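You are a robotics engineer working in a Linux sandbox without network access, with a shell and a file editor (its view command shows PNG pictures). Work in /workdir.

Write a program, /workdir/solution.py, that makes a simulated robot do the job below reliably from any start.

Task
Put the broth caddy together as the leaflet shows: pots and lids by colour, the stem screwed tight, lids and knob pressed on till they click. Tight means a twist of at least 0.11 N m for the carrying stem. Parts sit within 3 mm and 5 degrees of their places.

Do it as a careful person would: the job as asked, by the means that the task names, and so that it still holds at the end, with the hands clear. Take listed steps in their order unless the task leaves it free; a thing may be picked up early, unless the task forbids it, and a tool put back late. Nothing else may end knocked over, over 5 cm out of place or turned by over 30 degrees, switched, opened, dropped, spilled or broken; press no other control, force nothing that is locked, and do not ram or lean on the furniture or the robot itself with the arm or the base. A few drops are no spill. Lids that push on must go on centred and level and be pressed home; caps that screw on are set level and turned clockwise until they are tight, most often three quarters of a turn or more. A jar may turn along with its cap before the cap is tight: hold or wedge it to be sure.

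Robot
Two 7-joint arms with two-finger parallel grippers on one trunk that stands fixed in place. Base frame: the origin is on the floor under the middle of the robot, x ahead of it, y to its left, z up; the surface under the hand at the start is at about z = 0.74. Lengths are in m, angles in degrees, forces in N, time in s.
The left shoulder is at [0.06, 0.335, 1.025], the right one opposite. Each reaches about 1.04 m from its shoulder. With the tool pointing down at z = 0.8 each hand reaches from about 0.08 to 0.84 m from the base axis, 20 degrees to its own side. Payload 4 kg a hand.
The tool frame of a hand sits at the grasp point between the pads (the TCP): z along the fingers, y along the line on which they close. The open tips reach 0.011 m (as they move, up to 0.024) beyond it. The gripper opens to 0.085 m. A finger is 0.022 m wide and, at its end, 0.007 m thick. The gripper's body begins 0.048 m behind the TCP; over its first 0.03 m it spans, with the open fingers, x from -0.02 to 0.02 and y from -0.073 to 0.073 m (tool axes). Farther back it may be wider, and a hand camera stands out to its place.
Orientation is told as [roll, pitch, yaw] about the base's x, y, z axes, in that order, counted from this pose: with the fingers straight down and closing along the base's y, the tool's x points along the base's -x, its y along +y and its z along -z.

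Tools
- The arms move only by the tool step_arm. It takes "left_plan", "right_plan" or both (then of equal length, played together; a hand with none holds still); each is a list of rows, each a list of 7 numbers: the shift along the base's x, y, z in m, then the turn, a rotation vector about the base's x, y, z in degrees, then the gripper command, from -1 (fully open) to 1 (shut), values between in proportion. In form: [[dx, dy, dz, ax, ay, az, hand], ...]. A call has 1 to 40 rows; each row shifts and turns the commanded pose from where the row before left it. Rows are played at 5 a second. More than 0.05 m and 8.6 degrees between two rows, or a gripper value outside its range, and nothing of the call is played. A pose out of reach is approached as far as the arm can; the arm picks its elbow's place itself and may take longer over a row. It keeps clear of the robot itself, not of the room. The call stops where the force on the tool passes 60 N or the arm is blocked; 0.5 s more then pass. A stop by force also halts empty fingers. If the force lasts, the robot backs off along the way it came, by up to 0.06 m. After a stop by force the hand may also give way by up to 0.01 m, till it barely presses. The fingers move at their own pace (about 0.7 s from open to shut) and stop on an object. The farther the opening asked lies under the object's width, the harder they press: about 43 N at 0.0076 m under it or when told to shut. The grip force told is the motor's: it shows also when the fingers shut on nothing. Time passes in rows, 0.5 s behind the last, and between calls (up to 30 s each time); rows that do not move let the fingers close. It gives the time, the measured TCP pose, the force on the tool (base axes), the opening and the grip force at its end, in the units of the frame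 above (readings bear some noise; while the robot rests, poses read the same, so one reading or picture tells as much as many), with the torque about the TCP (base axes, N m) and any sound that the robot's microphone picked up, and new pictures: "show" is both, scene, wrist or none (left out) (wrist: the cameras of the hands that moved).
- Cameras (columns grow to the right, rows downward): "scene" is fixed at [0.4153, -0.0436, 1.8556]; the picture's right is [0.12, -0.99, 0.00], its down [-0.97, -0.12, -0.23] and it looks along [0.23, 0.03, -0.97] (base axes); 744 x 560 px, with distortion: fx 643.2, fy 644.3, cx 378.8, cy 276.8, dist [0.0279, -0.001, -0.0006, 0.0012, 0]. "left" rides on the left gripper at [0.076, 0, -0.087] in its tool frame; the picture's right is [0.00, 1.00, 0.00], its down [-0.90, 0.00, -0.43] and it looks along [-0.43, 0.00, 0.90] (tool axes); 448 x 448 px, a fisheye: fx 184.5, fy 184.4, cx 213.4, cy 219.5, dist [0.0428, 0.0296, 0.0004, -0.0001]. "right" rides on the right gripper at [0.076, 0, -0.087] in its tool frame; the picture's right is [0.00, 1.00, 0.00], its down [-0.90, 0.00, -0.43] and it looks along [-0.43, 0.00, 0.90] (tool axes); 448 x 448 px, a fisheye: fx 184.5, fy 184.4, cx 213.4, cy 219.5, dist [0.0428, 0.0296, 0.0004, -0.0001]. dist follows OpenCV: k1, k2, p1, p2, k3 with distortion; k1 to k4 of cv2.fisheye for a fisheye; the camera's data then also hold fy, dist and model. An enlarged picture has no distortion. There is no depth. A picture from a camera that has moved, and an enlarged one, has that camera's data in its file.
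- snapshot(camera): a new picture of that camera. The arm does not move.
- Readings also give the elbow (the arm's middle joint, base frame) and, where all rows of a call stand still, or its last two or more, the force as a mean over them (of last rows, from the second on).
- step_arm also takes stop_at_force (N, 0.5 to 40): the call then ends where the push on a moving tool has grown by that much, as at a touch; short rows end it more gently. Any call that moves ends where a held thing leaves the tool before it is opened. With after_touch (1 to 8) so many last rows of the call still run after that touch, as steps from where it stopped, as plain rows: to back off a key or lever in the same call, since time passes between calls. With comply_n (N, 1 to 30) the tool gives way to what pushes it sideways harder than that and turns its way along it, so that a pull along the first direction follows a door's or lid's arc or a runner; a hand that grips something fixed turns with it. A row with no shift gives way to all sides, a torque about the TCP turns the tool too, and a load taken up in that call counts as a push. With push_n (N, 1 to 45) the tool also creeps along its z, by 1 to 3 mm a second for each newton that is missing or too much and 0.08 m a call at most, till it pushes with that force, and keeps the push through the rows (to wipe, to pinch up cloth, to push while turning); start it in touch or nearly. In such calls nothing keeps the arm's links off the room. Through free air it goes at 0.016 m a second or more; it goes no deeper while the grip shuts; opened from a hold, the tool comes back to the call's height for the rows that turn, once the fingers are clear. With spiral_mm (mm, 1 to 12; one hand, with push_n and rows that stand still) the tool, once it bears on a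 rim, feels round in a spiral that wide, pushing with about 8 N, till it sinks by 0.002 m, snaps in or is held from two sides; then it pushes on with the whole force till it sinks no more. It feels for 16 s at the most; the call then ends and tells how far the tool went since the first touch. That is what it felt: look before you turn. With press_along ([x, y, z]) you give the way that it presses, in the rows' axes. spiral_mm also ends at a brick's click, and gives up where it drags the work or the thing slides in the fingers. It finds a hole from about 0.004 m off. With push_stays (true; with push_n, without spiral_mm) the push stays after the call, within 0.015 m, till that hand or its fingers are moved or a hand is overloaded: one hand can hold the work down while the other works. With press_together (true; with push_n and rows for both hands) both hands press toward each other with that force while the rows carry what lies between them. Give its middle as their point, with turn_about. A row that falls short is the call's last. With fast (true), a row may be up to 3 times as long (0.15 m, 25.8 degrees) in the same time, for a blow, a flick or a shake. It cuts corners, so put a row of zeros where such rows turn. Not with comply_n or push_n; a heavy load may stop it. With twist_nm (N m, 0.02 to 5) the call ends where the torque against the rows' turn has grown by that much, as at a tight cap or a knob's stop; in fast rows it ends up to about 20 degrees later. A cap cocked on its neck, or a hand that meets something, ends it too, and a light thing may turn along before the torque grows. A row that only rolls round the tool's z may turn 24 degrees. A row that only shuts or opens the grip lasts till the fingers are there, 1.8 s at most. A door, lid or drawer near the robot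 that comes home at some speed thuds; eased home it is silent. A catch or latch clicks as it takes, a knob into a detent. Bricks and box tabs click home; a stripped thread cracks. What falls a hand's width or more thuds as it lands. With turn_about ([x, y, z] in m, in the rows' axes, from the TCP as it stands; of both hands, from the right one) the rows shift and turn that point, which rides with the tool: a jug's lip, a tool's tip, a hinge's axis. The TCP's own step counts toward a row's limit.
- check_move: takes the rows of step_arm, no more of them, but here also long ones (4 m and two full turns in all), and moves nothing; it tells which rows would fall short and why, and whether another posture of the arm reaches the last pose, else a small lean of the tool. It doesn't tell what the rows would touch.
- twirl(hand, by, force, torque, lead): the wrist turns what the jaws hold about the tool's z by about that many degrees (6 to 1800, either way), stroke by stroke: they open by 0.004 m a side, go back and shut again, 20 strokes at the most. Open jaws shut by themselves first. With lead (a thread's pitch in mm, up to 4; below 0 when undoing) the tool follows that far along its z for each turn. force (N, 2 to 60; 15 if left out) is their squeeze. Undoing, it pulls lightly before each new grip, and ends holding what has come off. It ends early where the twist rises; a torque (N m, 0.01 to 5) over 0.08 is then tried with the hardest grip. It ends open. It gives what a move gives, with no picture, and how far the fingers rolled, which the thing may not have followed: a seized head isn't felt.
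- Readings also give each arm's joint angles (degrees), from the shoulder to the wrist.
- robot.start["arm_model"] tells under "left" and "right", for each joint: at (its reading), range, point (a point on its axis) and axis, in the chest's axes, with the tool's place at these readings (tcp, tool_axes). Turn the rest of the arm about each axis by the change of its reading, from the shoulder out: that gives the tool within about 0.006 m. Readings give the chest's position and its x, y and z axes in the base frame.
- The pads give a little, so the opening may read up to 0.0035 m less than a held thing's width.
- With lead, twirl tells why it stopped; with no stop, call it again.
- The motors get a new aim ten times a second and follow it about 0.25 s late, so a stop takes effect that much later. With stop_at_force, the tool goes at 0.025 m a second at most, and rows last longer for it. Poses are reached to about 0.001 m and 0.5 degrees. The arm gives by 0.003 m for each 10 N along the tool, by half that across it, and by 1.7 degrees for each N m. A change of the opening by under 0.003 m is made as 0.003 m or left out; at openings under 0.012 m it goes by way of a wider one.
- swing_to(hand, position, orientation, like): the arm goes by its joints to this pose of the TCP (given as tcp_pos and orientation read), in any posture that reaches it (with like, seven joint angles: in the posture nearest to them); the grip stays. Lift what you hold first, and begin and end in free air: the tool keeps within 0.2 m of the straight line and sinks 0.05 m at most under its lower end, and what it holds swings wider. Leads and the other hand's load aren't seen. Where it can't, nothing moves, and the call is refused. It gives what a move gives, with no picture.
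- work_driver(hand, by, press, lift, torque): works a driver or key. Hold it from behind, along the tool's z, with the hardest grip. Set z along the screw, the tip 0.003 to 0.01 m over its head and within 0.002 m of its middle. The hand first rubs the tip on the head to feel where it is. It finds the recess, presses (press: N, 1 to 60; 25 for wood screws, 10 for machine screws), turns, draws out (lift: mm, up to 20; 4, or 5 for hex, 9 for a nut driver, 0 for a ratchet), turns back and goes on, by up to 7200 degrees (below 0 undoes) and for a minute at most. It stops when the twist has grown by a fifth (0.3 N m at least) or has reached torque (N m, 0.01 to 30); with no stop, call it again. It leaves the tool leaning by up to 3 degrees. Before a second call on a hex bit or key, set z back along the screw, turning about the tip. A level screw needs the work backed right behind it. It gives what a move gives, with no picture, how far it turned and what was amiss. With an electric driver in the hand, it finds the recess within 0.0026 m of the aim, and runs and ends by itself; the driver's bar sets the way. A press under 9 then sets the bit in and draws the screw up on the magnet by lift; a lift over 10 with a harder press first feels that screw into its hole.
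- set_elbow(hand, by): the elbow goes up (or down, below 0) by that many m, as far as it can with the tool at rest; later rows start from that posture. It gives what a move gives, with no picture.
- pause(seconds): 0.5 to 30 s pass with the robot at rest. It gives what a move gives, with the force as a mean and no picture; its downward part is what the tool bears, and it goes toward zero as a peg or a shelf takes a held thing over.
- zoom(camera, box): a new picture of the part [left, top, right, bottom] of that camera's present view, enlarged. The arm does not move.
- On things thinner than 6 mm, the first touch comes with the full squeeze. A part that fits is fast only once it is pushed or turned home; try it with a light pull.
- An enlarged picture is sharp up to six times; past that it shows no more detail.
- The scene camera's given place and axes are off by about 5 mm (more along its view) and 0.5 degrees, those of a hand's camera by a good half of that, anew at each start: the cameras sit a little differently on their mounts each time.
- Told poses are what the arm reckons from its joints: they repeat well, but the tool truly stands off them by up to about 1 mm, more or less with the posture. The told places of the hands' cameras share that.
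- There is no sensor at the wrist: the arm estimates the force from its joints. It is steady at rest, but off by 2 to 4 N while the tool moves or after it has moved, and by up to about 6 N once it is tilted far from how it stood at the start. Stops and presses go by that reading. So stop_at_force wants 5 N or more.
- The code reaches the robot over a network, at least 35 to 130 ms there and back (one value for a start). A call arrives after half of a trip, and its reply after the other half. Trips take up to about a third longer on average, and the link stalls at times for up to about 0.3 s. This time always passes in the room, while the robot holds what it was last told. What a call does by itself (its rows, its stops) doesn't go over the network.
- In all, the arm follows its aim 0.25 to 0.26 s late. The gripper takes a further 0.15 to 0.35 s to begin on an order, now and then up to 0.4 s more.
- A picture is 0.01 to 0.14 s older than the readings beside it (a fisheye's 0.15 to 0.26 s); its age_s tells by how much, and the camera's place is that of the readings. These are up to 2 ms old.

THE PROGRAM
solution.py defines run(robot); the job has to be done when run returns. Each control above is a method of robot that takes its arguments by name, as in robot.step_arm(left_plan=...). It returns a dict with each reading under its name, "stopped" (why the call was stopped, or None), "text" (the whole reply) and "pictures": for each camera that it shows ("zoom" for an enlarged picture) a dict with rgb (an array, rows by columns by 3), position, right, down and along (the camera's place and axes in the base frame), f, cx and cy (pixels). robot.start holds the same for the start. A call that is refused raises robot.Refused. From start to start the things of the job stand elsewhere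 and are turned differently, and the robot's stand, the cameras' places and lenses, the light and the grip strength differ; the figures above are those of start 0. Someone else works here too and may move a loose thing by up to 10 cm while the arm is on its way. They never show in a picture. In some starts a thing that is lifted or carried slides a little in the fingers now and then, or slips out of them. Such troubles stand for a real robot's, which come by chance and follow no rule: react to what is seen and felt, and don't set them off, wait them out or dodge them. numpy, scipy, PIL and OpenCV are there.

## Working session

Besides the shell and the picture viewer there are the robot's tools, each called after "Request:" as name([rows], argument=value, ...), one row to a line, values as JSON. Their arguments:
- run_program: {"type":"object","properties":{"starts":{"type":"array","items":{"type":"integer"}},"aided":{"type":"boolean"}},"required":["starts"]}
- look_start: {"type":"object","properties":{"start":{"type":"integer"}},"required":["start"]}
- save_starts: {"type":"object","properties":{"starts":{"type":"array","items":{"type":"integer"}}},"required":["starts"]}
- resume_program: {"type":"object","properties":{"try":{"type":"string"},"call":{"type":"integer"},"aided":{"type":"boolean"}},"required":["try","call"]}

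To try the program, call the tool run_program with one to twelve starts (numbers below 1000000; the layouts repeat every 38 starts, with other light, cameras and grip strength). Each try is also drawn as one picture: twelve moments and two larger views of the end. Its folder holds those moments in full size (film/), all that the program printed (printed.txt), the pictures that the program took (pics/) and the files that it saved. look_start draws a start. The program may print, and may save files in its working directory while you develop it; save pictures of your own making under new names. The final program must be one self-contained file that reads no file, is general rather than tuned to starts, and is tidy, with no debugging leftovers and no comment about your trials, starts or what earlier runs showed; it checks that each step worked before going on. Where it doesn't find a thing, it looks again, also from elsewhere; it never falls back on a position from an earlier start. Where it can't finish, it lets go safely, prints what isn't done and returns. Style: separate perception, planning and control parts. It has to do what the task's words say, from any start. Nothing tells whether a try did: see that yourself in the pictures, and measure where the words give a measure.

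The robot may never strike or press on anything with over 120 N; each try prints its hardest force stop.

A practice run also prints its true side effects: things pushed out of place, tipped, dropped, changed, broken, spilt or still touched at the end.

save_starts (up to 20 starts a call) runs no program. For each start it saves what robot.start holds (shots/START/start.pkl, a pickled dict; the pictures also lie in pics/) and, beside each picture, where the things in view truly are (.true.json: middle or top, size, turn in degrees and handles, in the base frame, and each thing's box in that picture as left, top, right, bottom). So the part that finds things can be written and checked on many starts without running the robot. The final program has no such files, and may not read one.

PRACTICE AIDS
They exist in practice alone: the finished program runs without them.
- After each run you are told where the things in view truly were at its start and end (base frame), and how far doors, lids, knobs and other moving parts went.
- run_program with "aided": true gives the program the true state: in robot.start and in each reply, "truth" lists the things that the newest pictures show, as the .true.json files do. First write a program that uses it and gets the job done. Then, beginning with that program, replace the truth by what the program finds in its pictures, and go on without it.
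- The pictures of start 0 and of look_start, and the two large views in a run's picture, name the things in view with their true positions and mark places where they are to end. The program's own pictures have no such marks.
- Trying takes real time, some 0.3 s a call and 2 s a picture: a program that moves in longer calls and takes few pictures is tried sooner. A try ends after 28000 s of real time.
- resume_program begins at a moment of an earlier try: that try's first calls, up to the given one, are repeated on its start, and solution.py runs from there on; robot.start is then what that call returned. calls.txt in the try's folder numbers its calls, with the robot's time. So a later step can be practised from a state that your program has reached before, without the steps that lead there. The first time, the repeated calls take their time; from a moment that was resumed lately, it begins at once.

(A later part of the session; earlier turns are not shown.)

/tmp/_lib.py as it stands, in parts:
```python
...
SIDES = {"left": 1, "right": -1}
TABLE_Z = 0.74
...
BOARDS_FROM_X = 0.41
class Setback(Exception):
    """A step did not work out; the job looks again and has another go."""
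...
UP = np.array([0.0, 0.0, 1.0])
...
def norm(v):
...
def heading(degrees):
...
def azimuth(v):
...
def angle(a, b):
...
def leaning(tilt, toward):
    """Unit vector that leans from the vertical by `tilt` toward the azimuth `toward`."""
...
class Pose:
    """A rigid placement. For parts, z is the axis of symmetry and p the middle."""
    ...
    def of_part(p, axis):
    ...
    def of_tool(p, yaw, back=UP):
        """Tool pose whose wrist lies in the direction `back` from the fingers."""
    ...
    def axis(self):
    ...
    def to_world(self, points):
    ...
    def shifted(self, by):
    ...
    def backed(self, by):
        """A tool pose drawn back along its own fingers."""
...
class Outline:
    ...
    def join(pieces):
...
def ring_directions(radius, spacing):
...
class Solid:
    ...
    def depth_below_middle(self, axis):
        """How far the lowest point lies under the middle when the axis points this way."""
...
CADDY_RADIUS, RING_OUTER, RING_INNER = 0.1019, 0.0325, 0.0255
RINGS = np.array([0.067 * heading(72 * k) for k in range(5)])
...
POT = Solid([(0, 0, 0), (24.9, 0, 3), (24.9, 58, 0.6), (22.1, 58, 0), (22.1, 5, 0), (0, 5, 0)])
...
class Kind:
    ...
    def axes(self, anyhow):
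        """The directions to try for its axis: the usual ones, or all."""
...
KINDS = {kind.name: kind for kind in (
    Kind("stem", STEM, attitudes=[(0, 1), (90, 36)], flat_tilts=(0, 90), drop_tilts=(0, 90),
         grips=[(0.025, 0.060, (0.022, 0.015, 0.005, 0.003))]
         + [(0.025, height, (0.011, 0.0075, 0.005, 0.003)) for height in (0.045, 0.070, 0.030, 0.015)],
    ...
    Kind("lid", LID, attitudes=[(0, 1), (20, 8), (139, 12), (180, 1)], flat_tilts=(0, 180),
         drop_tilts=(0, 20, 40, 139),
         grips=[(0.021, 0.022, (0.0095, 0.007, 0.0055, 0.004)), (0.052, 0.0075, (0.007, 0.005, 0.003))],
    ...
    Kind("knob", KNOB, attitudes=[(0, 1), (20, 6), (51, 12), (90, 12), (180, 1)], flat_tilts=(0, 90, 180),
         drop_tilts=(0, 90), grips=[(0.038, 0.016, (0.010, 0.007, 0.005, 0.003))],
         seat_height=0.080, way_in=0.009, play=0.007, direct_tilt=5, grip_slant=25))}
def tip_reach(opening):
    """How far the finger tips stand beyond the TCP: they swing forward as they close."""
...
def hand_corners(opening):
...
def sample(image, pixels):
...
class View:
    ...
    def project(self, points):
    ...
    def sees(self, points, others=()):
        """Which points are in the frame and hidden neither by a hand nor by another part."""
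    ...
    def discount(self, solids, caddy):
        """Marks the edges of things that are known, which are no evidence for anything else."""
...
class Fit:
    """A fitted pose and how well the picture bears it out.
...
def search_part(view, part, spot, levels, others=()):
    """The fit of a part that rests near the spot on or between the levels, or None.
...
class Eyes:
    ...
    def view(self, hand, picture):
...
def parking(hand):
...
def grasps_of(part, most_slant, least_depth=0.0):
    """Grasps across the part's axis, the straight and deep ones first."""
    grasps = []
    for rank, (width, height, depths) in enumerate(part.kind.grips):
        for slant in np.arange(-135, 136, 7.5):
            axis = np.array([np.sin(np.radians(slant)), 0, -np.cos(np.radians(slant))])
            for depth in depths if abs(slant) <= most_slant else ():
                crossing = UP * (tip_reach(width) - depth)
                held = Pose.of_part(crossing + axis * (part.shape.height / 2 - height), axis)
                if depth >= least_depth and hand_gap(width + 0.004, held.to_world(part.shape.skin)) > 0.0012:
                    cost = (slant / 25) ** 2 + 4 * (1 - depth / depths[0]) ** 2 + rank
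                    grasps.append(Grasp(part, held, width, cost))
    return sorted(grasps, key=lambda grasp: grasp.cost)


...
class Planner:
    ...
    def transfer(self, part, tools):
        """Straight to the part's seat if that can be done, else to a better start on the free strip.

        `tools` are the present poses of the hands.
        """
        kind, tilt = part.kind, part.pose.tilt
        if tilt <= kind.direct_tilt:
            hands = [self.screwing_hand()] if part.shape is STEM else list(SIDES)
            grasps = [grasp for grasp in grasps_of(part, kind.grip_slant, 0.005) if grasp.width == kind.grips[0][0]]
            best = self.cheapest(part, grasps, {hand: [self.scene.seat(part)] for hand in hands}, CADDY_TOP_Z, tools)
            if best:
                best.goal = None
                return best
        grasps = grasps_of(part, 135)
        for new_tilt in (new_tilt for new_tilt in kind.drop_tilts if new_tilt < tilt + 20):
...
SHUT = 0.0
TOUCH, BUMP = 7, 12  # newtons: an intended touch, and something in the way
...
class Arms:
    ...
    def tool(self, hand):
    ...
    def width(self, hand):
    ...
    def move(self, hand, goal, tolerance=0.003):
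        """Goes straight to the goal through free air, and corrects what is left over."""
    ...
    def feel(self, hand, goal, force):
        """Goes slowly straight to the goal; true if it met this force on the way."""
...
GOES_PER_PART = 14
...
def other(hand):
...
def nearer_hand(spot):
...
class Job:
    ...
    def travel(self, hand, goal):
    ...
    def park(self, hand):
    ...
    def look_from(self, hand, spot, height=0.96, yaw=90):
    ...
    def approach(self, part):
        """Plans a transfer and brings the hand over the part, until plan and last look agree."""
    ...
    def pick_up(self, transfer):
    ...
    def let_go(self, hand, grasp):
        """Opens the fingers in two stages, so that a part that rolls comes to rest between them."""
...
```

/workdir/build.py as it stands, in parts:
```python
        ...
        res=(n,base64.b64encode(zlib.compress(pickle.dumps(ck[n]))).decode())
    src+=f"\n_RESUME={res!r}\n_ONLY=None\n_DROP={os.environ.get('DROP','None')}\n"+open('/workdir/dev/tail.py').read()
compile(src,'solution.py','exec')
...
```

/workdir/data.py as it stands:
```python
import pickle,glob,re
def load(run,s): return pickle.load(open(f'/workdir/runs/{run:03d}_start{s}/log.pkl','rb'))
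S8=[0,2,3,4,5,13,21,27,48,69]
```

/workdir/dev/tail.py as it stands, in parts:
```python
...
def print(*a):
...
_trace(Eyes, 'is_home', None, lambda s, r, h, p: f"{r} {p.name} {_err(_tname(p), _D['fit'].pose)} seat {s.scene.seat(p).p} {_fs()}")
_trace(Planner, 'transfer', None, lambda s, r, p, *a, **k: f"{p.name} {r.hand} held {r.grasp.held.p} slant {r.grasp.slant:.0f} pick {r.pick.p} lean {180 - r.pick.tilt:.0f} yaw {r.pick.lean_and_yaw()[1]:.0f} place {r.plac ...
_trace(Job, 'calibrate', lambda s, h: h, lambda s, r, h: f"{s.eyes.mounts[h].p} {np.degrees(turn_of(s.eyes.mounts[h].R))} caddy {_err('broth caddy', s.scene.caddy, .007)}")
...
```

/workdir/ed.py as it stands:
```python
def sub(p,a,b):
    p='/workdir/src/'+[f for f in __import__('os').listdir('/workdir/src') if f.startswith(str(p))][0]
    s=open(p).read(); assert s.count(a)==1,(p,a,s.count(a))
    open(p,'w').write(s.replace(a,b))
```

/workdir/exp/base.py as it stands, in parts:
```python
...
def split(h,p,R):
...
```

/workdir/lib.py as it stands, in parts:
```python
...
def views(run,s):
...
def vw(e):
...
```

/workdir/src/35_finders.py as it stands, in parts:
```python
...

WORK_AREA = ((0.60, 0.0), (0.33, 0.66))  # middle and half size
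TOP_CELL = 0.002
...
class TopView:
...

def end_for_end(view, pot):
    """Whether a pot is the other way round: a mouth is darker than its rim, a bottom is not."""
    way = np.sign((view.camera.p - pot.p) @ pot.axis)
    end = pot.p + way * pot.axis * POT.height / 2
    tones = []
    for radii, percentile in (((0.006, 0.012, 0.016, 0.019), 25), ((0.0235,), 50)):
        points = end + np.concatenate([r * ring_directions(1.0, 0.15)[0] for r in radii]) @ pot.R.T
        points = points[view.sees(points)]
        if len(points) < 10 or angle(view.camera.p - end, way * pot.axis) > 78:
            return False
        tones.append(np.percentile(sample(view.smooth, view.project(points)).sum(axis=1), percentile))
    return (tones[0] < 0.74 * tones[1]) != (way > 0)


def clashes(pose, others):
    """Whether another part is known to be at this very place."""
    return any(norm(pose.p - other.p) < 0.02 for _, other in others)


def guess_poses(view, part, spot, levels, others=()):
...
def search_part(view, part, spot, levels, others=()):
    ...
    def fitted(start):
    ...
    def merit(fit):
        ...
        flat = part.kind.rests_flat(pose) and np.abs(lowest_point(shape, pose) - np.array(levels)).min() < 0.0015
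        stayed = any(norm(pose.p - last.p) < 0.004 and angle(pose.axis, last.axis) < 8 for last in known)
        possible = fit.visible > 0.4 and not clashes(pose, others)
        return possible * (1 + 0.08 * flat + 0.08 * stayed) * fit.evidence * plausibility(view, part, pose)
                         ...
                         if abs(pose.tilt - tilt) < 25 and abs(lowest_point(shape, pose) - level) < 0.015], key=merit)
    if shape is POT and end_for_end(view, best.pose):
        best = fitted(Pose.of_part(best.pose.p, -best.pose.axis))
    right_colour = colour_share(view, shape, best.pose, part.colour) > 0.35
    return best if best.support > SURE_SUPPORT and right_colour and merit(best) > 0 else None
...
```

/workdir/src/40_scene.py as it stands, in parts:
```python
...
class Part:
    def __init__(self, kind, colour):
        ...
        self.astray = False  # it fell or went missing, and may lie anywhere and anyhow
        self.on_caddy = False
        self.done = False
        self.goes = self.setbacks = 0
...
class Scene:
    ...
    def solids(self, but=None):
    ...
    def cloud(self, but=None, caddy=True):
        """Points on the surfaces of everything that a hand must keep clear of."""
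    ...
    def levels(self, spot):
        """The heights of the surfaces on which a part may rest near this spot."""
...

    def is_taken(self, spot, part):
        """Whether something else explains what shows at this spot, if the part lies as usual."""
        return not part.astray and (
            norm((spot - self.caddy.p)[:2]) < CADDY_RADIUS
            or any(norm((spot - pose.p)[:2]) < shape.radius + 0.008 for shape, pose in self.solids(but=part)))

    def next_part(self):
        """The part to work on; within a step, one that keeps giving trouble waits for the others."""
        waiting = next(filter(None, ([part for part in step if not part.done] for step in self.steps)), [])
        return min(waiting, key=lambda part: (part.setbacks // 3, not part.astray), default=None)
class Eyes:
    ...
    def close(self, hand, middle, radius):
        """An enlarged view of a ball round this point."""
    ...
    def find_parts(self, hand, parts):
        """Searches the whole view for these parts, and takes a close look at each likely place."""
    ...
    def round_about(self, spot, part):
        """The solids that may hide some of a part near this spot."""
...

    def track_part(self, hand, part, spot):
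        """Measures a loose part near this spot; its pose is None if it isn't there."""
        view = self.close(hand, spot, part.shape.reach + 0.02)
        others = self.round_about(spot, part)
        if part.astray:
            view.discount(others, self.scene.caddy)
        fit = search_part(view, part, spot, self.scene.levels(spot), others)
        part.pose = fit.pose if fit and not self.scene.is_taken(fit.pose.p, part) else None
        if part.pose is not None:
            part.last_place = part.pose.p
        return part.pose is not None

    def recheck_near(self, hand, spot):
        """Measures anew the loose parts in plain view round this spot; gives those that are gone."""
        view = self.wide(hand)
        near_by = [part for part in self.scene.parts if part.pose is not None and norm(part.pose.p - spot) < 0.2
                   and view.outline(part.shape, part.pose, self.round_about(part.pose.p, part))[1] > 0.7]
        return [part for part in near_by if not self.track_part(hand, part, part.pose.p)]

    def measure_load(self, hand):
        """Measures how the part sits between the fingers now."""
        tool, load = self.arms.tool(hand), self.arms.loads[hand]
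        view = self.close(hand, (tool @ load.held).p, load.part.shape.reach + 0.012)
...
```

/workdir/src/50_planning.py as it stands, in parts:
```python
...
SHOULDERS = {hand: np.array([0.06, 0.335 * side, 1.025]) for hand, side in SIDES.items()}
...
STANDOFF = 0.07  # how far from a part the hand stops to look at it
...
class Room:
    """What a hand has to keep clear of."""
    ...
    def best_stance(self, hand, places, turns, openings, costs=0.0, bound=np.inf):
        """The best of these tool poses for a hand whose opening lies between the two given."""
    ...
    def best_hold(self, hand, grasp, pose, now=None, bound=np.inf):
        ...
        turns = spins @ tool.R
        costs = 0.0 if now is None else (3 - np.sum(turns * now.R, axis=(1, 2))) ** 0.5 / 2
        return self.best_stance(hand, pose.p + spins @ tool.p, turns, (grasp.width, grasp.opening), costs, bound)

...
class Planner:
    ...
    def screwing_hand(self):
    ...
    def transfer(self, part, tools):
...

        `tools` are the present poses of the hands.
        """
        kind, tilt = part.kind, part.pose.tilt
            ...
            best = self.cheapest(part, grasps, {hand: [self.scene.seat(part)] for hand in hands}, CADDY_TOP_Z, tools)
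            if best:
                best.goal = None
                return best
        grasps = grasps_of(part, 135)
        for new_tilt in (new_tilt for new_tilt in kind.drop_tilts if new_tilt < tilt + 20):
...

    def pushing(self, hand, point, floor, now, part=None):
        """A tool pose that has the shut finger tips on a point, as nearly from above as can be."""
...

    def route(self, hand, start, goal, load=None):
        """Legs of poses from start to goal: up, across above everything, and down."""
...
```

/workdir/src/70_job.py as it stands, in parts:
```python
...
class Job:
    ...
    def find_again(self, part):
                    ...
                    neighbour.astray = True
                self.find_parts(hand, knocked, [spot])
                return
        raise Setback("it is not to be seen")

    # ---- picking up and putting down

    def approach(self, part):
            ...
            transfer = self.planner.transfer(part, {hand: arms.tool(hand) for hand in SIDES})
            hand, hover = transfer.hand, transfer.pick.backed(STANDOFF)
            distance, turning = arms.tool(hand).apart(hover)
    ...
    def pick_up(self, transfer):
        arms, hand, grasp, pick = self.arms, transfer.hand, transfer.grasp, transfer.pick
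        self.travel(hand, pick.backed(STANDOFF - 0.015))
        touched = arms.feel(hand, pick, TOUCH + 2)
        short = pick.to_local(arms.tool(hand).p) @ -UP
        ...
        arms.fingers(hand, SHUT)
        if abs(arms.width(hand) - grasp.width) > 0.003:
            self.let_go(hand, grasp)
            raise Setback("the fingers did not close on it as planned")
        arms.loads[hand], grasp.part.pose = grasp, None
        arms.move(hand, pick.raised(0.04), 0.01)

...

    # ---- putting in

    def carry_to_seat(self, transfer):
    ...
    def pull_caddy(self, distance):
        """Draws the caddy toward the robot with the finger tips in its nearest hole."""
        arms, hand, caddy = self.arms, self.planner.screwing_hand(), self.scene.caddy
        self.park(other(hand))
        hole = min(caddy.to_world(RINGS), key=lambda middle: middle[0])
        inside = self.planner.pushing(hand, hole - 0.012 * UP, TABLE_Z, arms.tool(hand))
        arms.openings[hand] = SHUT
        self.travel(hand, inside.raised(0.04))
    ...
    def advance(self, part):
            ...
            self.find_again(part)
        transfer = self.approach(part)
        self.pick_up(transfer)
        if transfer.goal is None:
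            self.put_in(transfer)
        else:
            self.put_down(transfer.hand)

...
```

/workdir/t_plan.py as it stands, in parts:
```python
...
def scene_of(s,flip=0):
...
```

View /tmp/a.png

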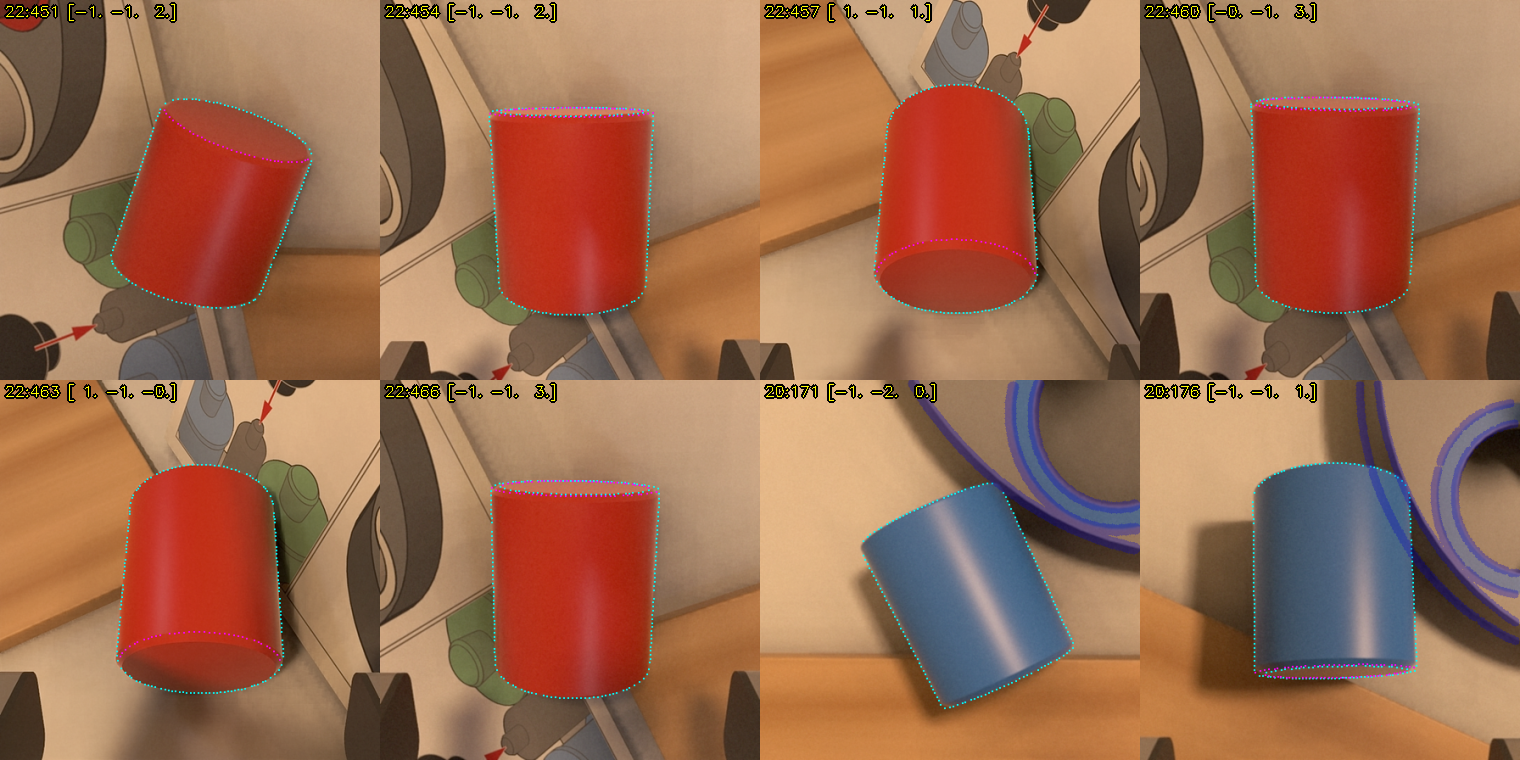

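```bash
cd /workdir && cat > t_mouth.py <<'E'
from lib import *
from t_plan import tname
import re
out=[]
for d in sorted(glob.glob('/workdir/runs/01[0-9]_start*')):
    r=int(d.split('/')[-1][:3]); s=int(d.split('start')[1]); V=views(r,s); cur=None
    for l in open(d+'/log.txt'):
        if '==== advance' in l: cur=l.split('advance ')[1].strip()
        m=re.search(r'< (track_part|is_home|measure_load) (?:True |False )?(\w+ pot)?.*\[([^\]]*)\] tilt ([\d.]+)@(-?\d+) ERR \[([^\]]*)\] truetilt (\d+) yaw (-?[\d.]+)',l)
        if not m: continue
        name=m[2] or (cur if m[1]=='measure_load' else None)
        if not name or not name.endswith('pot') or norm(np.array(m[6].split(),float))>5: continue
        n=int(l.split()[0]); v=vw(V[n]); pose=Pose.of_part(np.array(m[3].split(),float),leaning(float(m[4]),float(m[5]))); tt=int(m[7])
        if abs(tt-90)<5:
            ta=leaning(tt,float(m[8])+90)
            right=pose.axis@ta>0
        else: right=abs(pose.tilt-tt)<abs(180-pose.tilt-tt)
        way=np.sign((v.camera.p-pose.p)@pose.axis); mouth=(way>0)==right
        end=pose.p+way*pose.axis*POT.height/2; ang=angle(v.camera.p-end,way*pose.axis)
        if ang>82: continue
        dirs=ring_directions(1.0,0.15)[0]@pose.R.T; radii=(.006,.012,.016,.019,.0205,.0235)
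        T=np.array([sample(v.smooth,v.project(end+r_*dirs)).sum(1) for r_ in radii]); S=np.array([v.sees(end+r_*dirs) for r_ in radii])
        out.append(dict(id=(r,s,n,name,m[1]),mouth=mouth,ang=ang,T=T,S=S,tt=tt))
pickle.dump(out,open('/tmp/mouth.pkl','wb'))
E
python t_mouth.py; cat > /tmp/m.py <<'E'
import pickle,numpy as np
D=pickle.load(open('/tmp/mouth.pkl','rb')); D=[d for d in D if d['S'][5].sum()>=10 and d['ang']<78]
def old(d): return np.percentile(d['T'][:4][d['S'][:4]],25)/np.median(d['T'][5][d['S'][5]])
def rad(k,q):
    def f(d):
        s=d['S'][k]&d['S'][5]; return np.percentile(d['T'][k][s]/d['T'][5][s],q)
    return f
for nm,f in dict(old=old,r19_50=rad(3,50),r19_30=rad(3,30),r20_50=rad(4,50),r20_30=rad(4,30),r16_30=rad(2,30)).items():
    m=sorted((round(float(f(d)),2),d['id'],round(d['ang']),d['tt']) for d in D if d['mouth']); b=sorted((round(float(f(d)),2),d['id'],round(d['ang']),d['tt']) for d in D if not d['mouth'])
    print(nm,len(m),len(b),'mouth',[x[0] for x in m[-12:]],'bottom',[x[0] for x in b[:12]])
    if nm in('old','r19_30'): print('   ',m[-4:],'\n   ',b[:5])
E
python /tmp/m.py; cat /tmp/cover.txt
```

```text
old 645 27 mouth [0.51, 0.51, 0.51, 0.52, 0.53, 0.53, 0.54, 0.55, 0.58, 0.59, 0.69, 0.84] bottom [0.13, 0.17, 0.22, 0.26, 0.3, 0.69, 0.71, 0.78, 0.79, 0.81, 0.84, 0.85]
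    [(0.58, (13, 20, 154, 'white pot', 'measure_load'), 44, 0), (0.59, (12, 6, 133, 'white pot', 'measure_load'), 53, 0), (0.69, (13, 24, 153, 'white pot', 'track_part'), 72, 50), (0.84, (12, 9, 200, 'red pot', 'track_part'), 68, 91)] 
    [(0.13, (13, 22, 375, 'green pot', 'track_part'), 21, 90), (0.17, (13, 22, 367, 'green pot', 'measure_load'), 63, 89), (0.22, (12, 9, 203, 'red pot', 'track_part'), 65, 91), (0.26, (13, 22, 372, 'green pot', 'track_part'), 76, 90), (0.3, (13, 22, 235, 'white pot', 'track_part'), 22, 90)]
r19_50 645 27 mouth [0.68, 0.7, 0.7, 0.71, 0.73, 0.78, 0.79, 0.8, 0.84, 0.85, 0.9, 0.96] bottom [0.26, 0.27, 0.36, 0.44, 0.44, 0.81, 0.83, 0.83, 0.84, 0.85, 0.86, 0.9]
r19_30 645 27 mouth [0.5, 0.51, 0.52, 0.53, 0.53, 0.53, 0.54, 0.55, 0.55, 0.55, 0.57, 0.92] bottom [0.18, 0.22, 0.24, 0.28, 0.39, 0.49, 0.71, 0.73, 0.74, 0.74, 0.76, 0.78]
    [(0.55, (11, 31, 107, 'white pot', 'is_home'), 35, 0), (0.55, (13, 24, 153, 'white pot', 'track_part'), 72, 50), (0.57, (11, 0, 108, 'white pot', 'measure_load'), 34, 0), (0.92, (12, 9, 200, 'red pot', 'track_part'), 68, 91)] 
    [(0.18, (13, 22, 367, 'green pot', 'measure_load'), 63, 89), (0.22, (13, 22, 372, 'green pot', 'track_part'), 76, 90), (0.24, (13, 22, 375, 'green pot', 'track_part'), 21, 90), (0.28, (12, 9, 203, 'red pot', 'track_part'), 65, 91), (0.39, (13, 22, 235, 'white pot', 'track_part'), 22, 90)]
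r20_50 645 27 mouth [0.69, 0.71, 0.78, 0.79, 0.79, 0.8, 0.83, 0.85, 0.86, 0.87, 0.88, 0.97] bottom [0.3, 0.32, 0.41, 0.45, 0.51, 0.84, 0.84, 0.84, 0.85, 0.86, 0.88, 0.88]
r20_30 645 27 mouth [0.52, 0.52, 0.54, 0.54, 0.54, 0.55, 0.55, 0.56, 0.56, 0.59, 0.61, 0.92] bottom [0.2, 0.25, 0.27, 0.31, 0.44, 0.5, 0.72, 0.72, 0.73, 0.73, 0.74, 0.79]
r16_30 645 27 mouth [0.49, 0.5, 0.5, 0.51, 0.52, 0.52, 0.52, 0.52, 0.53, 0.55, 0.57, 0.9] bottom [0.17, 0.19, 0.22, 0.22, 0.34, 0.48, 0.73, 0.73, 0.74, 0.75, 0.76, 0.77]
knob 0 1s ...c.....  ...c.....  .........  .........  .........
knob 51 7s ...c2.333  ...c...33  21.....33  21.....33  ......333
knob 90 17s ...c2...2  ...c....2  .........  .........  ........2
knob 180 4s 111c11111  111c11111  111111111  111111111  111111111
lid 0 4s ...c.....  ...c.....  .........  .........  .........
lid 139 23s 1..c33344  1..c.1333  2....1133  21...1133  1....2334
lid 180 3s ...c1....  ...c.....  .........  .........  .........
pot 0 1s ...c.....  ...c.....  .........  .........  .........
```

```bash
cd /workdir && cat /tmp/cover.txt && python - <<'E'
from ed import sub
s=open('src/35_finders.py').read()
a=s.index('def end_for_end'); b=s.index('def clashes')
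s=s[:a]+'''def end_for_end(view, pot):
    """Whether a pot is the other way round, or None if neither end shows well enough to tell.

    A mouth is darker than its rim; a bottom is not.
    """
    way = np.sign((view.camera.p - pot.p) @ pot.axis)
    end = pot.p + way * pot.axis * POT.height / 2
    circle = ring_directions(1.0, 0.15)[0] @ pot.R.T
    tones = []
    for radii, percentile in (((0.006, 0.012, 0.016, 0.019), 25), ((0.0235,), 50)):
        points = end + np.concatenate([radius * circle for radius in radii])
        points = points[view.sees(points)]
        if len(points) < 10 or angle(view.camera.p - end, way * pot.axis) > 71:
            return None
        tones.append(np.percentile(sample(view.smooth, view.project(points)).sum(axis=1), percentile))
    return bool(tones[0] < 0.65 * tones[1]) != (way > 0)


'''+s[b:]
open('src/35_finders.py','w').write(s)
sub(35,'''    if shape is POT and end_for_end(view, best.pose):
        best = fitted(Pose.of_part(best.pose.p, -best.pose.axis))
''','''    if shape is POT:
        reverse = end_for_end(view, best.pose)
        if reverse or reverse is None and any(angle(best.pose.axis, last.axis) > 160 for last in known):
            best = Fit(shape, Pose.of_part(best.pose.p, -best.pose.axis), view, others)
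''')
sub(20,'''         drop_tilts=(0, 90), grips=[(0.038, 0.016, (0.010, 0.007, 0.005, 0.003))],''',
'''         drop_tilts=(0, 51, 90, 180),
         grips=[(0.038, 0.016, (0.010, 0.007, 0.005, 0.003)), (0.038, 0.012, (0.007, 0.005, 0.003))],''')
sub(20,'''         drop_tilts=(0, 20, 40, 139),''','''         drop_tilts=(0, 20, 40, 139, 180),''')
sub(20,'''         drop_tilts=(0, 90),
         grips=[(0.050''','''         drop_tilts=(0, 90, 180),
         grips=[(0.050''')
sub(50,'np.arange(-135, 136, 7.5)','np.arange(-172.5, 181, 7.5)')
sub(50,'grasps = grasps_of(part, 135)','grasps = grasps_of(part, 180)')
E
sed -i 's/return .\..  *if n==0 else str(n)/XX/' /dev/null; cat > t_chain.py <<'E'
"""t_chain.py kind tilts: follow the staging chain from resting poses over the table"""
from lib import *
from t_plan import scene_of
from multiprocessing import Pool
kind=sys.argv[1]; tilts=[int(a) for a in sys.argv[2].split(',')]
def one(a):
    tilt,x,y,az=a
    sc=scene_of(20); pl=Planner(sc)
    for p in sc.parts: p.pose=None
    part={'knob':sc.knob,'stem':sc.stem,'pot':sc.pots['red'],'lid':sc.lids['red']}[kind]
    for step in sc.steps:
        if part in step: break
        for p in step: p.on_caddy=True
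    axis=leaning(tilt,az); part.pose=Pose.of_part([x,y,TABLE_Z+part.shape.depth_below_middle(axis)],axis); txt=''
    for i in range(5):
        try: tr=pl.transfer(part,{h:parking(h) for h in SIDES})
        except Setback: return txt+'X'
        if tr.goal is None: return txt
        txt+=f'{tr.goal.tilt:.0f}({tr.grasp.slant:.0f})>'; part.pose=tr.goal
    return txt+'LOOP'
for tilt in tilts:
    J=[(tilt,x,y,az) for x,y in((.28,0.1),(.55,-.3),(.78,-.2),(.84,-.4)) for az in ((0,) if tilt in(0,180) else (0,90,180))]
    t0=time.time(); res=Pool(2).map(one,J,1)
    print(kind,tilt,'%.0fs'%(time.time()-t0),' | '.join(res),flush=True)
E
python t_chain.py knob 51,90,180; python t_chain.py lid 20,75,139,180; python t_chain.py pot 90,180
```

```text
knob 0 1s ...c.....  ...c.....  .........  .........  .........
knob 51 7s ...c2.333  ...c...33  21.....33  21.....33  ......333
knob 90 17s ...c2...2  ...c....2  .........  .........  ........2
knob 180 4s 111c11111  111c11111  111111111  111111111  111111111
lid 0 4s ...c.....  ...c.....  .........  .........  .........
lid 139 23s 1..c33344  1..c.1333  2....1133  21...1133  1....2334
lid 180 3s ...c1....  ...c.....  .........  .........  .........
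pot 0 1s ...c.....  ...c.....  .........  .........  .........
pot 90 37s ...c.....  ...c.....  .........  .........  .........
pot 180 6s ...c.....  ...c.....  .........  .........  .........
stem 0 2s ...c.....  ...c.....  .........  .........  .........
stem 90 57s ...c..222  ...c...22  .......22  2......22  .......22
knob 51 1s 0(8)> | 0(38)> | 0(52)> | 0(23)> | 0(23)> | 0(45)> | 0(60)> | 0(45)> | 0(38)> | 51(68)>0(8)> | X | 0(30)>
knob 90 3s 0(38)> | 51(75)>0(15)> | 51(90)>0(8)> | 0(60)> | 0(60)> | 51(82)>0(15)> | 90(105)>0(45)> | 51(90)>0(8)> | 0(38)> | 90(105)>0(45)> | 51(68)>0(8)> | 0(30)>
knob 180 1s 90(135)>0(30)> | 90(135)>0(30)> | 90(135)>0(30)> | 90(135)>0(30)>
lid 20 1s  |  |  |  |  |  |  |  |  | 0(38)> |  | 
lid 75 2s 0(15)> | 0(38)> | 40(75)>0(8)> | 0(38)> | 0(23)> | 20(52)> | 40(82)>0(15)> | 0(45)> | 0(23)> | X | 0(45)> | 0(15)>
lid 139 4s 40(82)>0(15)> | 139(120)>40(82)>0(15)> | 139(135)>40(82)>0(15)> | 139(112)>40(82)>0(15)> | 139(112)>40(82)>0(15)> | 139(135)>40(82)>0(15)> | 139(150)>40(82)>0(15)> | 139(135)>40(82)>0(15)> | 139(112)>40(82)>0(15)> | 139(158)>40(82)>0(15)> | X | 139(112)>40(82)>0(15)>
lid 180 1s 139(120)>40(82)>0(15)> | 139(120)>40(82)>0(15)> | 139(120)>40(82)>0(15)> | 139(120)>40(82)>0(15)>
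pot 90 4s 0(30)> | 90(75)>0(45)> | 90(90)>0(45)> | 0(52)> | 0(38)> | 90(68)>0(45)> | 90(90)>0(30)> | 0(52)> | 0(30)> | 90(105)>0(45)> | 0(52)> | 0(60)>
pot 180 1s 90(120)>0(30)> | 90(120)>0(30)> | 90(120)>0(30)> | 90(120)>0(30)>sed: couldn't edit /dev/null: not a regular file
```

```bash
cd /workdir && python - <<'E'
from ed import sub
sub(35,'WORK_AREA = ((0.60, 0.0), (0.33, 0.66))','WORK_AREA = ((0.57, 0.0), (0.36, 0.66))')
sub(40,'''        self.on_caddy = False
''','''        self.mirages = []  # places where it seemed to be, and was not
        self.on_caddy = False
''')
sub(40,'''    def is_taken(self, spot, part):
        """Whether something else explains what shows at this spot, if the part lies as usual."""
        return not part.astray and (
            norm((spot - self.caddy.p)[:2]) < CADDY_RADIUS
            or any(norm((spot - pose.p)[:2]) < shape.radius + 0.008 for shape, pose in self.solids(but=part)))
''','''    def is_taken(self, spot, part):
        """Whether what shows at this spot is known to be something other than the part."""
        if part.astray:
            places = [(mirage, 0.03) for mirage in part.mirages]
        else:
            places = [(pose.p, shape.radius + 0.008) for shape, pose in self.solids(but=part)]
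            places.append((self.caddy.p, CADDY_RADIUS))
        return any(norm((spot - middle)[:2]) < radius for middle, radius in places)
''')
s=open('src/40_scene.py').read()
a=s.index('    def track_part'); b=s.index('    def recheck_near')
s=s[:a]+'''    def track_part(self, hand, part, spot):
        """Measures a loose part near this spot; its pose is None if it isn't there.

        For a part that is astray, a weak match counts only if it agrees with the look before.
        """
        scene, before = self.scene, part.pose
        view = self.close(hand, spot, part.shape.reach + 0.02)
        others = self.round_about(spot, part)
        if part.astray:
            view.discount(others, scene.caddy)
        fit = search_part(view, part, spot, scene.levels(spot), others)
        found = fit is not None and not scene.is_taken(fit.pose.p, part)
        if part.astray and before is not None:
            found = found and (fit.support > 0.8 or alike(fit.pose, before, 0.008, 20))
            if not found:
                part.mirages.append(before.p)
        part.pose = fit.pose if found else None
        if found:
            part.last_place = part.pose.p
        return found

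'''+s[b:]
open('src/40_scene.py','w').write(s)
sub(35,'''def clashes(pose, others):''','''def alike(a, b, shift, degrees):
    """Whether two poses of a part agree within this shift and this angle between their axes."""
    return norm(a.p - b.p) < shift and angle(a.axis, b.axis) < degrees


def clashes(pose, others):''')
sub(35,'''        stayed = any(norm(pose.p - last.p) < 0.004 and angle(pose.axis, last.axis) < 8 for last in known)
''','''        stayed = any(alike(pose, last, 0.004, 8) for last in known)
''')
sub(70,'''                self.find_parts(hand, knocked, [spot])
                return
''','''                self.find_parts(hand, knocked, [spot])
                return
        part.mirages = []
        part.goes += GOES_PER_PART // 4
''')
sub(70,'''        if abs(arms.width(hand) - grasp.width) > 0.003:
            self.let_go(hand, grasp)
''','''        if abs(arms.width(hand) - grasp.width) > 0.003:
            if arms.width(hand) < 0.003 and part.astray:
                part.mirages.append(part.pose.p)
            self.let_go(hand, grasp)
''')
sub(70,'''        arms.loads[hand], grasp.part.pose = grasp, None
''','''        arms.loads[hand], part.pose, part.mirages = grasp, None, []
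''')
sub(70,'''        arms, hand, grasp, pick = self.arms, transfer.hand, transfer.grasp, transfer.pick
''','''        arms, hand, grasp, pick = self.arms, transfer.hand, transfer.grasp, transfer.pick
        part = grasp.part
''')
# nudging
sub(50,'''            if best:
                return best
        raise Setback("no hand can get at it")
''','''            if best:
                return best
        return None
''')
sub(50,'''        `tools` are the present poses of the hands.
''','''        `tools` are the present poses of the hands. Gives None if no hand can get at the part.
''')
s=open('src/50_planning.py').read()
a=s.index('    def pushing('); b=s.index('    def route(')
s=s[:a]+'''    def pulling(self, hand, now):
        """A tool pose that has the shut finger tips in the caddy's nearest hole."""
        caddy = self.scene.caddy
        hole = min(caddy.to_world(RINGS), key=lambda middle: middle[0])
        room = Room(self.scene.cloud(caddy=False), TABLE_Z, caddy.p[0] + CADDY_RADIUS)
        stance = room.best_touch(hand, hole - 0.012 * UP, now)
        if stance is None:
            raise Setback("the finger tips can't get into the caddy")
        return stance.tool

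    def nudging(self, part, hand, now):
        """A tool pose beside a part and a way to push it: from the caddy, else toward mid table."""
        middle, skin = part.pose.p, part.pose.to_world(part.shape.skin)
        outward = middle - self.scene.caddy.p
        at_caddy = norm(outward[:2]) < CADDY_RADIUS + 0.04
        wanted = azimuth(outward if at_caddy else [BOARDS_FROM_X - middle[0], 0])
        room = self.room(part, part.floor)
        room.cloud = np.concatenate([room.cloud, skin])
        for swing, rise in itertools.product((0, 40, -40, 80, -80), (-0.004, 0.006)):
            way = heading(wanted + swing)
            behind = middle - (np.max((middle - skin) @ way) + 0.016) * way
            stance = room.best_touch(hand, behind + rise * UP, now)
            if stance:
                return stance.tool, way
        raise Setback("no hand can get at it")

'''+s[b:]
open('src/50_planning.py','w').write(s)
sub(50,'''

SPINS = ''','''
    def best_touch(self, hand, point, now):
        """The best tool pose that has the shut finger tips on a point."""
        toward = azimuth(SHOULDERS[hand] - point)
        turns = np.array([Pose.of_tool(point, yaw, leaning(lean, toward)).R
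                          for lean in range(0, 29, 4) for yaw in range(0, 360, 15)])
        places = point + UP * np.max(-turns[:, 2] @ hand_corners(0.0).T, axis=1)[:, None]
        places[:, :2] -= tip_reach(0.0) * turns[:, :2, 2]
        return self.best_stance(hand, places, turns, (0.0,), turning_costs(turns, now))


def turning_costs(turns, now):
    return np.sqrt(np.maximum(3 - np.sum(turns * now.R, axis=(1, 2)), 0)) / 2


SPINS = ''')
sub(50,'''        costs = 0.0 if now is None else (3 - np.sum(turns * now.R, axis=(1, 2))) ** 0.5 / 2
''','''        costs = 0.0 if now is None else turning_costs(turns, now)
''')
sub(70,'''        arms, hand, caddy = self.arms, self.planner.screwing_hand(), self.scene.caddy
        self.park(other(hand))
        hole = min(caddy.to_world(RINGS), key=lambda middle: middle[0])
        inside = self.planner.pushing(hand, hole - 0.012 * UP, TABLE_Z, arms.tool(hand))
''','''        arms, hand = self.arms, self.planner.screwing_hand()
        self.park(other(hand))
        inside = self.planner.pulling(hand, arms.tool(hand))
''')
sub(70,'''            hand, hover = transfer.hand,''','''            if transfer is None:
                return None
            hand, hover = transfer.hand,''')
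sub(70,'''        transfer = self.approach(part)
        self.pick_up(transfer)
''','''        transfer = self.approach(part)
        if transfer is None:
            self.nudge(part)
            return
        self.pick_up(transfer)
''')
sub(70,'''    # ---- putting in
''','''    def nudge(self, part):
        """Pushes a part that no grasp fits a little way with the shut finger tips."""
        arms, hand = self.arms, nearer_hand(part.pose.p)
        self.look_from(hand, part.pose.p)
        if not self.eyes.track_part(hand, part, part.pose.p):
            raise Setback("it is no longer where it was")
        beside, way = self.planner.nudging(part, hand, arms.tool(hand))
        arms.openings[hand] = SHUT
        self.travel(hand, beside.backed(STANDOFF))
        if not arms.feel(hand, beside, TOUCH):
            arms.feel(hand, beside.shifted(0.045 * way), TOUCH)
        part.pose = None
        arms.move(hand, arms.tool(hand).backed(STANDOFF), 0.01)

    # ---- putting in
''')
s=open('dev/tail.py').read()
s=s.replace('''lambda s, r, p, *a, **k: f"{p.name} {r.hand} held''','''lambda s, r, p, *a, **k: r and f"{p.name} {r.hand} held''')
open('dev/tail.py','w').write(s)
E
grep -n "==== advance" runs/013_start20/log.txt | awk '{print $2,$5,$6,$7}' | tr '\n' ';'; echo; grep -n "==== advance" runs/013_start24/log.txt | awk '{print $2,$5,$6,$7}' | tr '\n' ';'; python build.py dev 013_start20 448
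```

```text
39 advance stem ;53 advance stem ;67 advance stem ;74 advance stem ;95 advance stem ;128 advance white pot;136 advance white pot;161 advance blue pot;168 advance blue pot;187 advance blue pot;204 advance blue pot;217 advance blue pot;236 advance green pot;243 advance green pot;264 advance green pot;279 advance green pot;300 advance yellow pot;308 advance yellow pot;327 advance yellow pot;349 advance red pot;356 advance red pot;382 advance white lid;390 advance white lid;391 advance white lid;405 advance blue lid;412 advance blue lid;422 advance blue lid;440 advance green lid;448 advance green lid;461 advance green lid;472 advance yellow lid;479 advance yellow lid;506 advance red lid;529 advance white lid;556 advance blue lid;570 advance blue lid;584 advance blue lid;590 advance green lid;598 advance green lid;609 advance green lid;616 advance blue lid;628 advance blue lid;628 advance green lid;651 advance green lid;651 advance knob ;658 advance knob ;
36 advance stem ;44 advance stem ;81 advance stem ;88 advance stem ;107 advance stem ;136 advance white pot;144 advance white pot;165 advance white pot;187 advance blue pot;195 advance blue pot;214 advance blue pot;236 advance green pot;244 advance green pot;268 advance yellow pot;275 advance yellow pot;304 advance red pot;312 advance red pot;331 advance red pot;353 advance white lid;360 advance white lid;368 advance white lid;376 advance blue lid;383 advance blue lid;413 advance green lid;420 advance green lid;437 advance green lid;444 advance yellow lid;451 advance yellow lid;461 advance yellow lid;469 advance red lid;476 advance red lid;505 advance white lid;534 advance green lid;536 advance green lid;543 advance green lid;553 advance yellow lid;577 advance yellow lid;580 advance yellow lid;591 advance yellow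 lid;592 advance green lid;601 advance green lid;601 advance yellow lid;601 advance knob ;608 advance knob ;612 advance knob ;612 advance knob ;612 advance knob ;612 advance knob ;612 advance knob ;612 advance knob ;2078 lines
```

Request:
resume_program(try="013_start20", call=448, aided=true)

```text
start 20: the program ran to its end; ended at 1483 s after 190 calls; force stops 0; side effects: none; picture: runs/014_start20/film.png
truly, at the start (base frame, m): broth caddy middle [0.587, -0.063, 0.759], turned -93.0 degrees; red broth pot middle [0.633, 0.146, 0.777], turned -125.0 degrees; yellow broth pot middle [0.451, 0.252, 0.773], turned -17.0 degrees; green broth pot middle [0.725, 0.278, 0.777], turned 64.0 degrees; blue broth pot middle [0.579, 0.24, 0.777], turned 175.0 degrees; white broth pot middle [0.471, 0.089, 0.777], turned 178.0 degrees; carrying stem middle [0.741, 0.11, 0.76], turned -75.0 degrees; carrying knob middle [0.769, -0.409, 0.76], turned 73.0 degrees; red pot lid middle [0.475, -0.371, 0.76], turned -129.0 degrees; yellow pot lid middle [0.747, -0.19, 0.758], turned -117.0 degrees; green pot lid middle [0.619, -0.277, 0.76], turned -70.0 degrees; blue pot lid middle [0.678, -0.397, 0.76], turned -113.0 degrees; white pot lid middle [0.495, -0.254, 0.76], turned 71.0 degrees; pot board middle [0.63, 0.212, 0.744], turned -90.0 degrees; lid board middle [0.63, -0.332, 0.744], turned -90.0 degrees
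truly, at the end (base frame, m): broth caddy middle [0.582, -0.062, 0.759], turned -95.0 degrees; red broth pot middle [0.525, -0.096, 0.773], turned 7.0 degrees; yellow broth pot middle [0.598, -0.127, 0.773], turned 3.0 degrees; blue broth pot middle [0.608, -0.001, 0.773], turned 157.0 degrees; white broth pot middle [0.531, -0.018, 0.773], turned -177.0 degrees; carrying stem middle [0.582, -0.062, 0.811], turned -11.0 degrees; carrying knob middle [0.582, -0.062, 0.858], turned 70.0 degrees; red pot lid middle [0.525, -0.096, 0.808], turned -167.0 degrees; yellow pot lid middle [0.598, -0.127, 0.808], turned -49.0 degrees; green pot lid middle [0.649, -0.068, 0.808], turned 166.0 degrees; blue pot lid middle [0.608, -0.001, 0.808], turned 102.0 degrees; white pot lid middle [0.531, -0.018, 0.808], turned -20.0 degrees; lid board middle [0.63, -0.332, 0.744], turned -90.0 degrees; broth cube pack middle [0.51, 0.66, 0.749], turned -6.0 degrees; pot board middle [0.63, 0.212, 0.744], turned -90.0 degrees; brown mailer right inner wall middle [0.357, 0.716, 0.741], turned to 0.0 degrees (shut 90.0, open 0.0)
truly, parts that move: brown mailer right inner wall turns from 90 (shut) to 0 (open) degrees: 0 at the start, 0 to 0 on the way, 0 at the end
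The caddy is put together.
```

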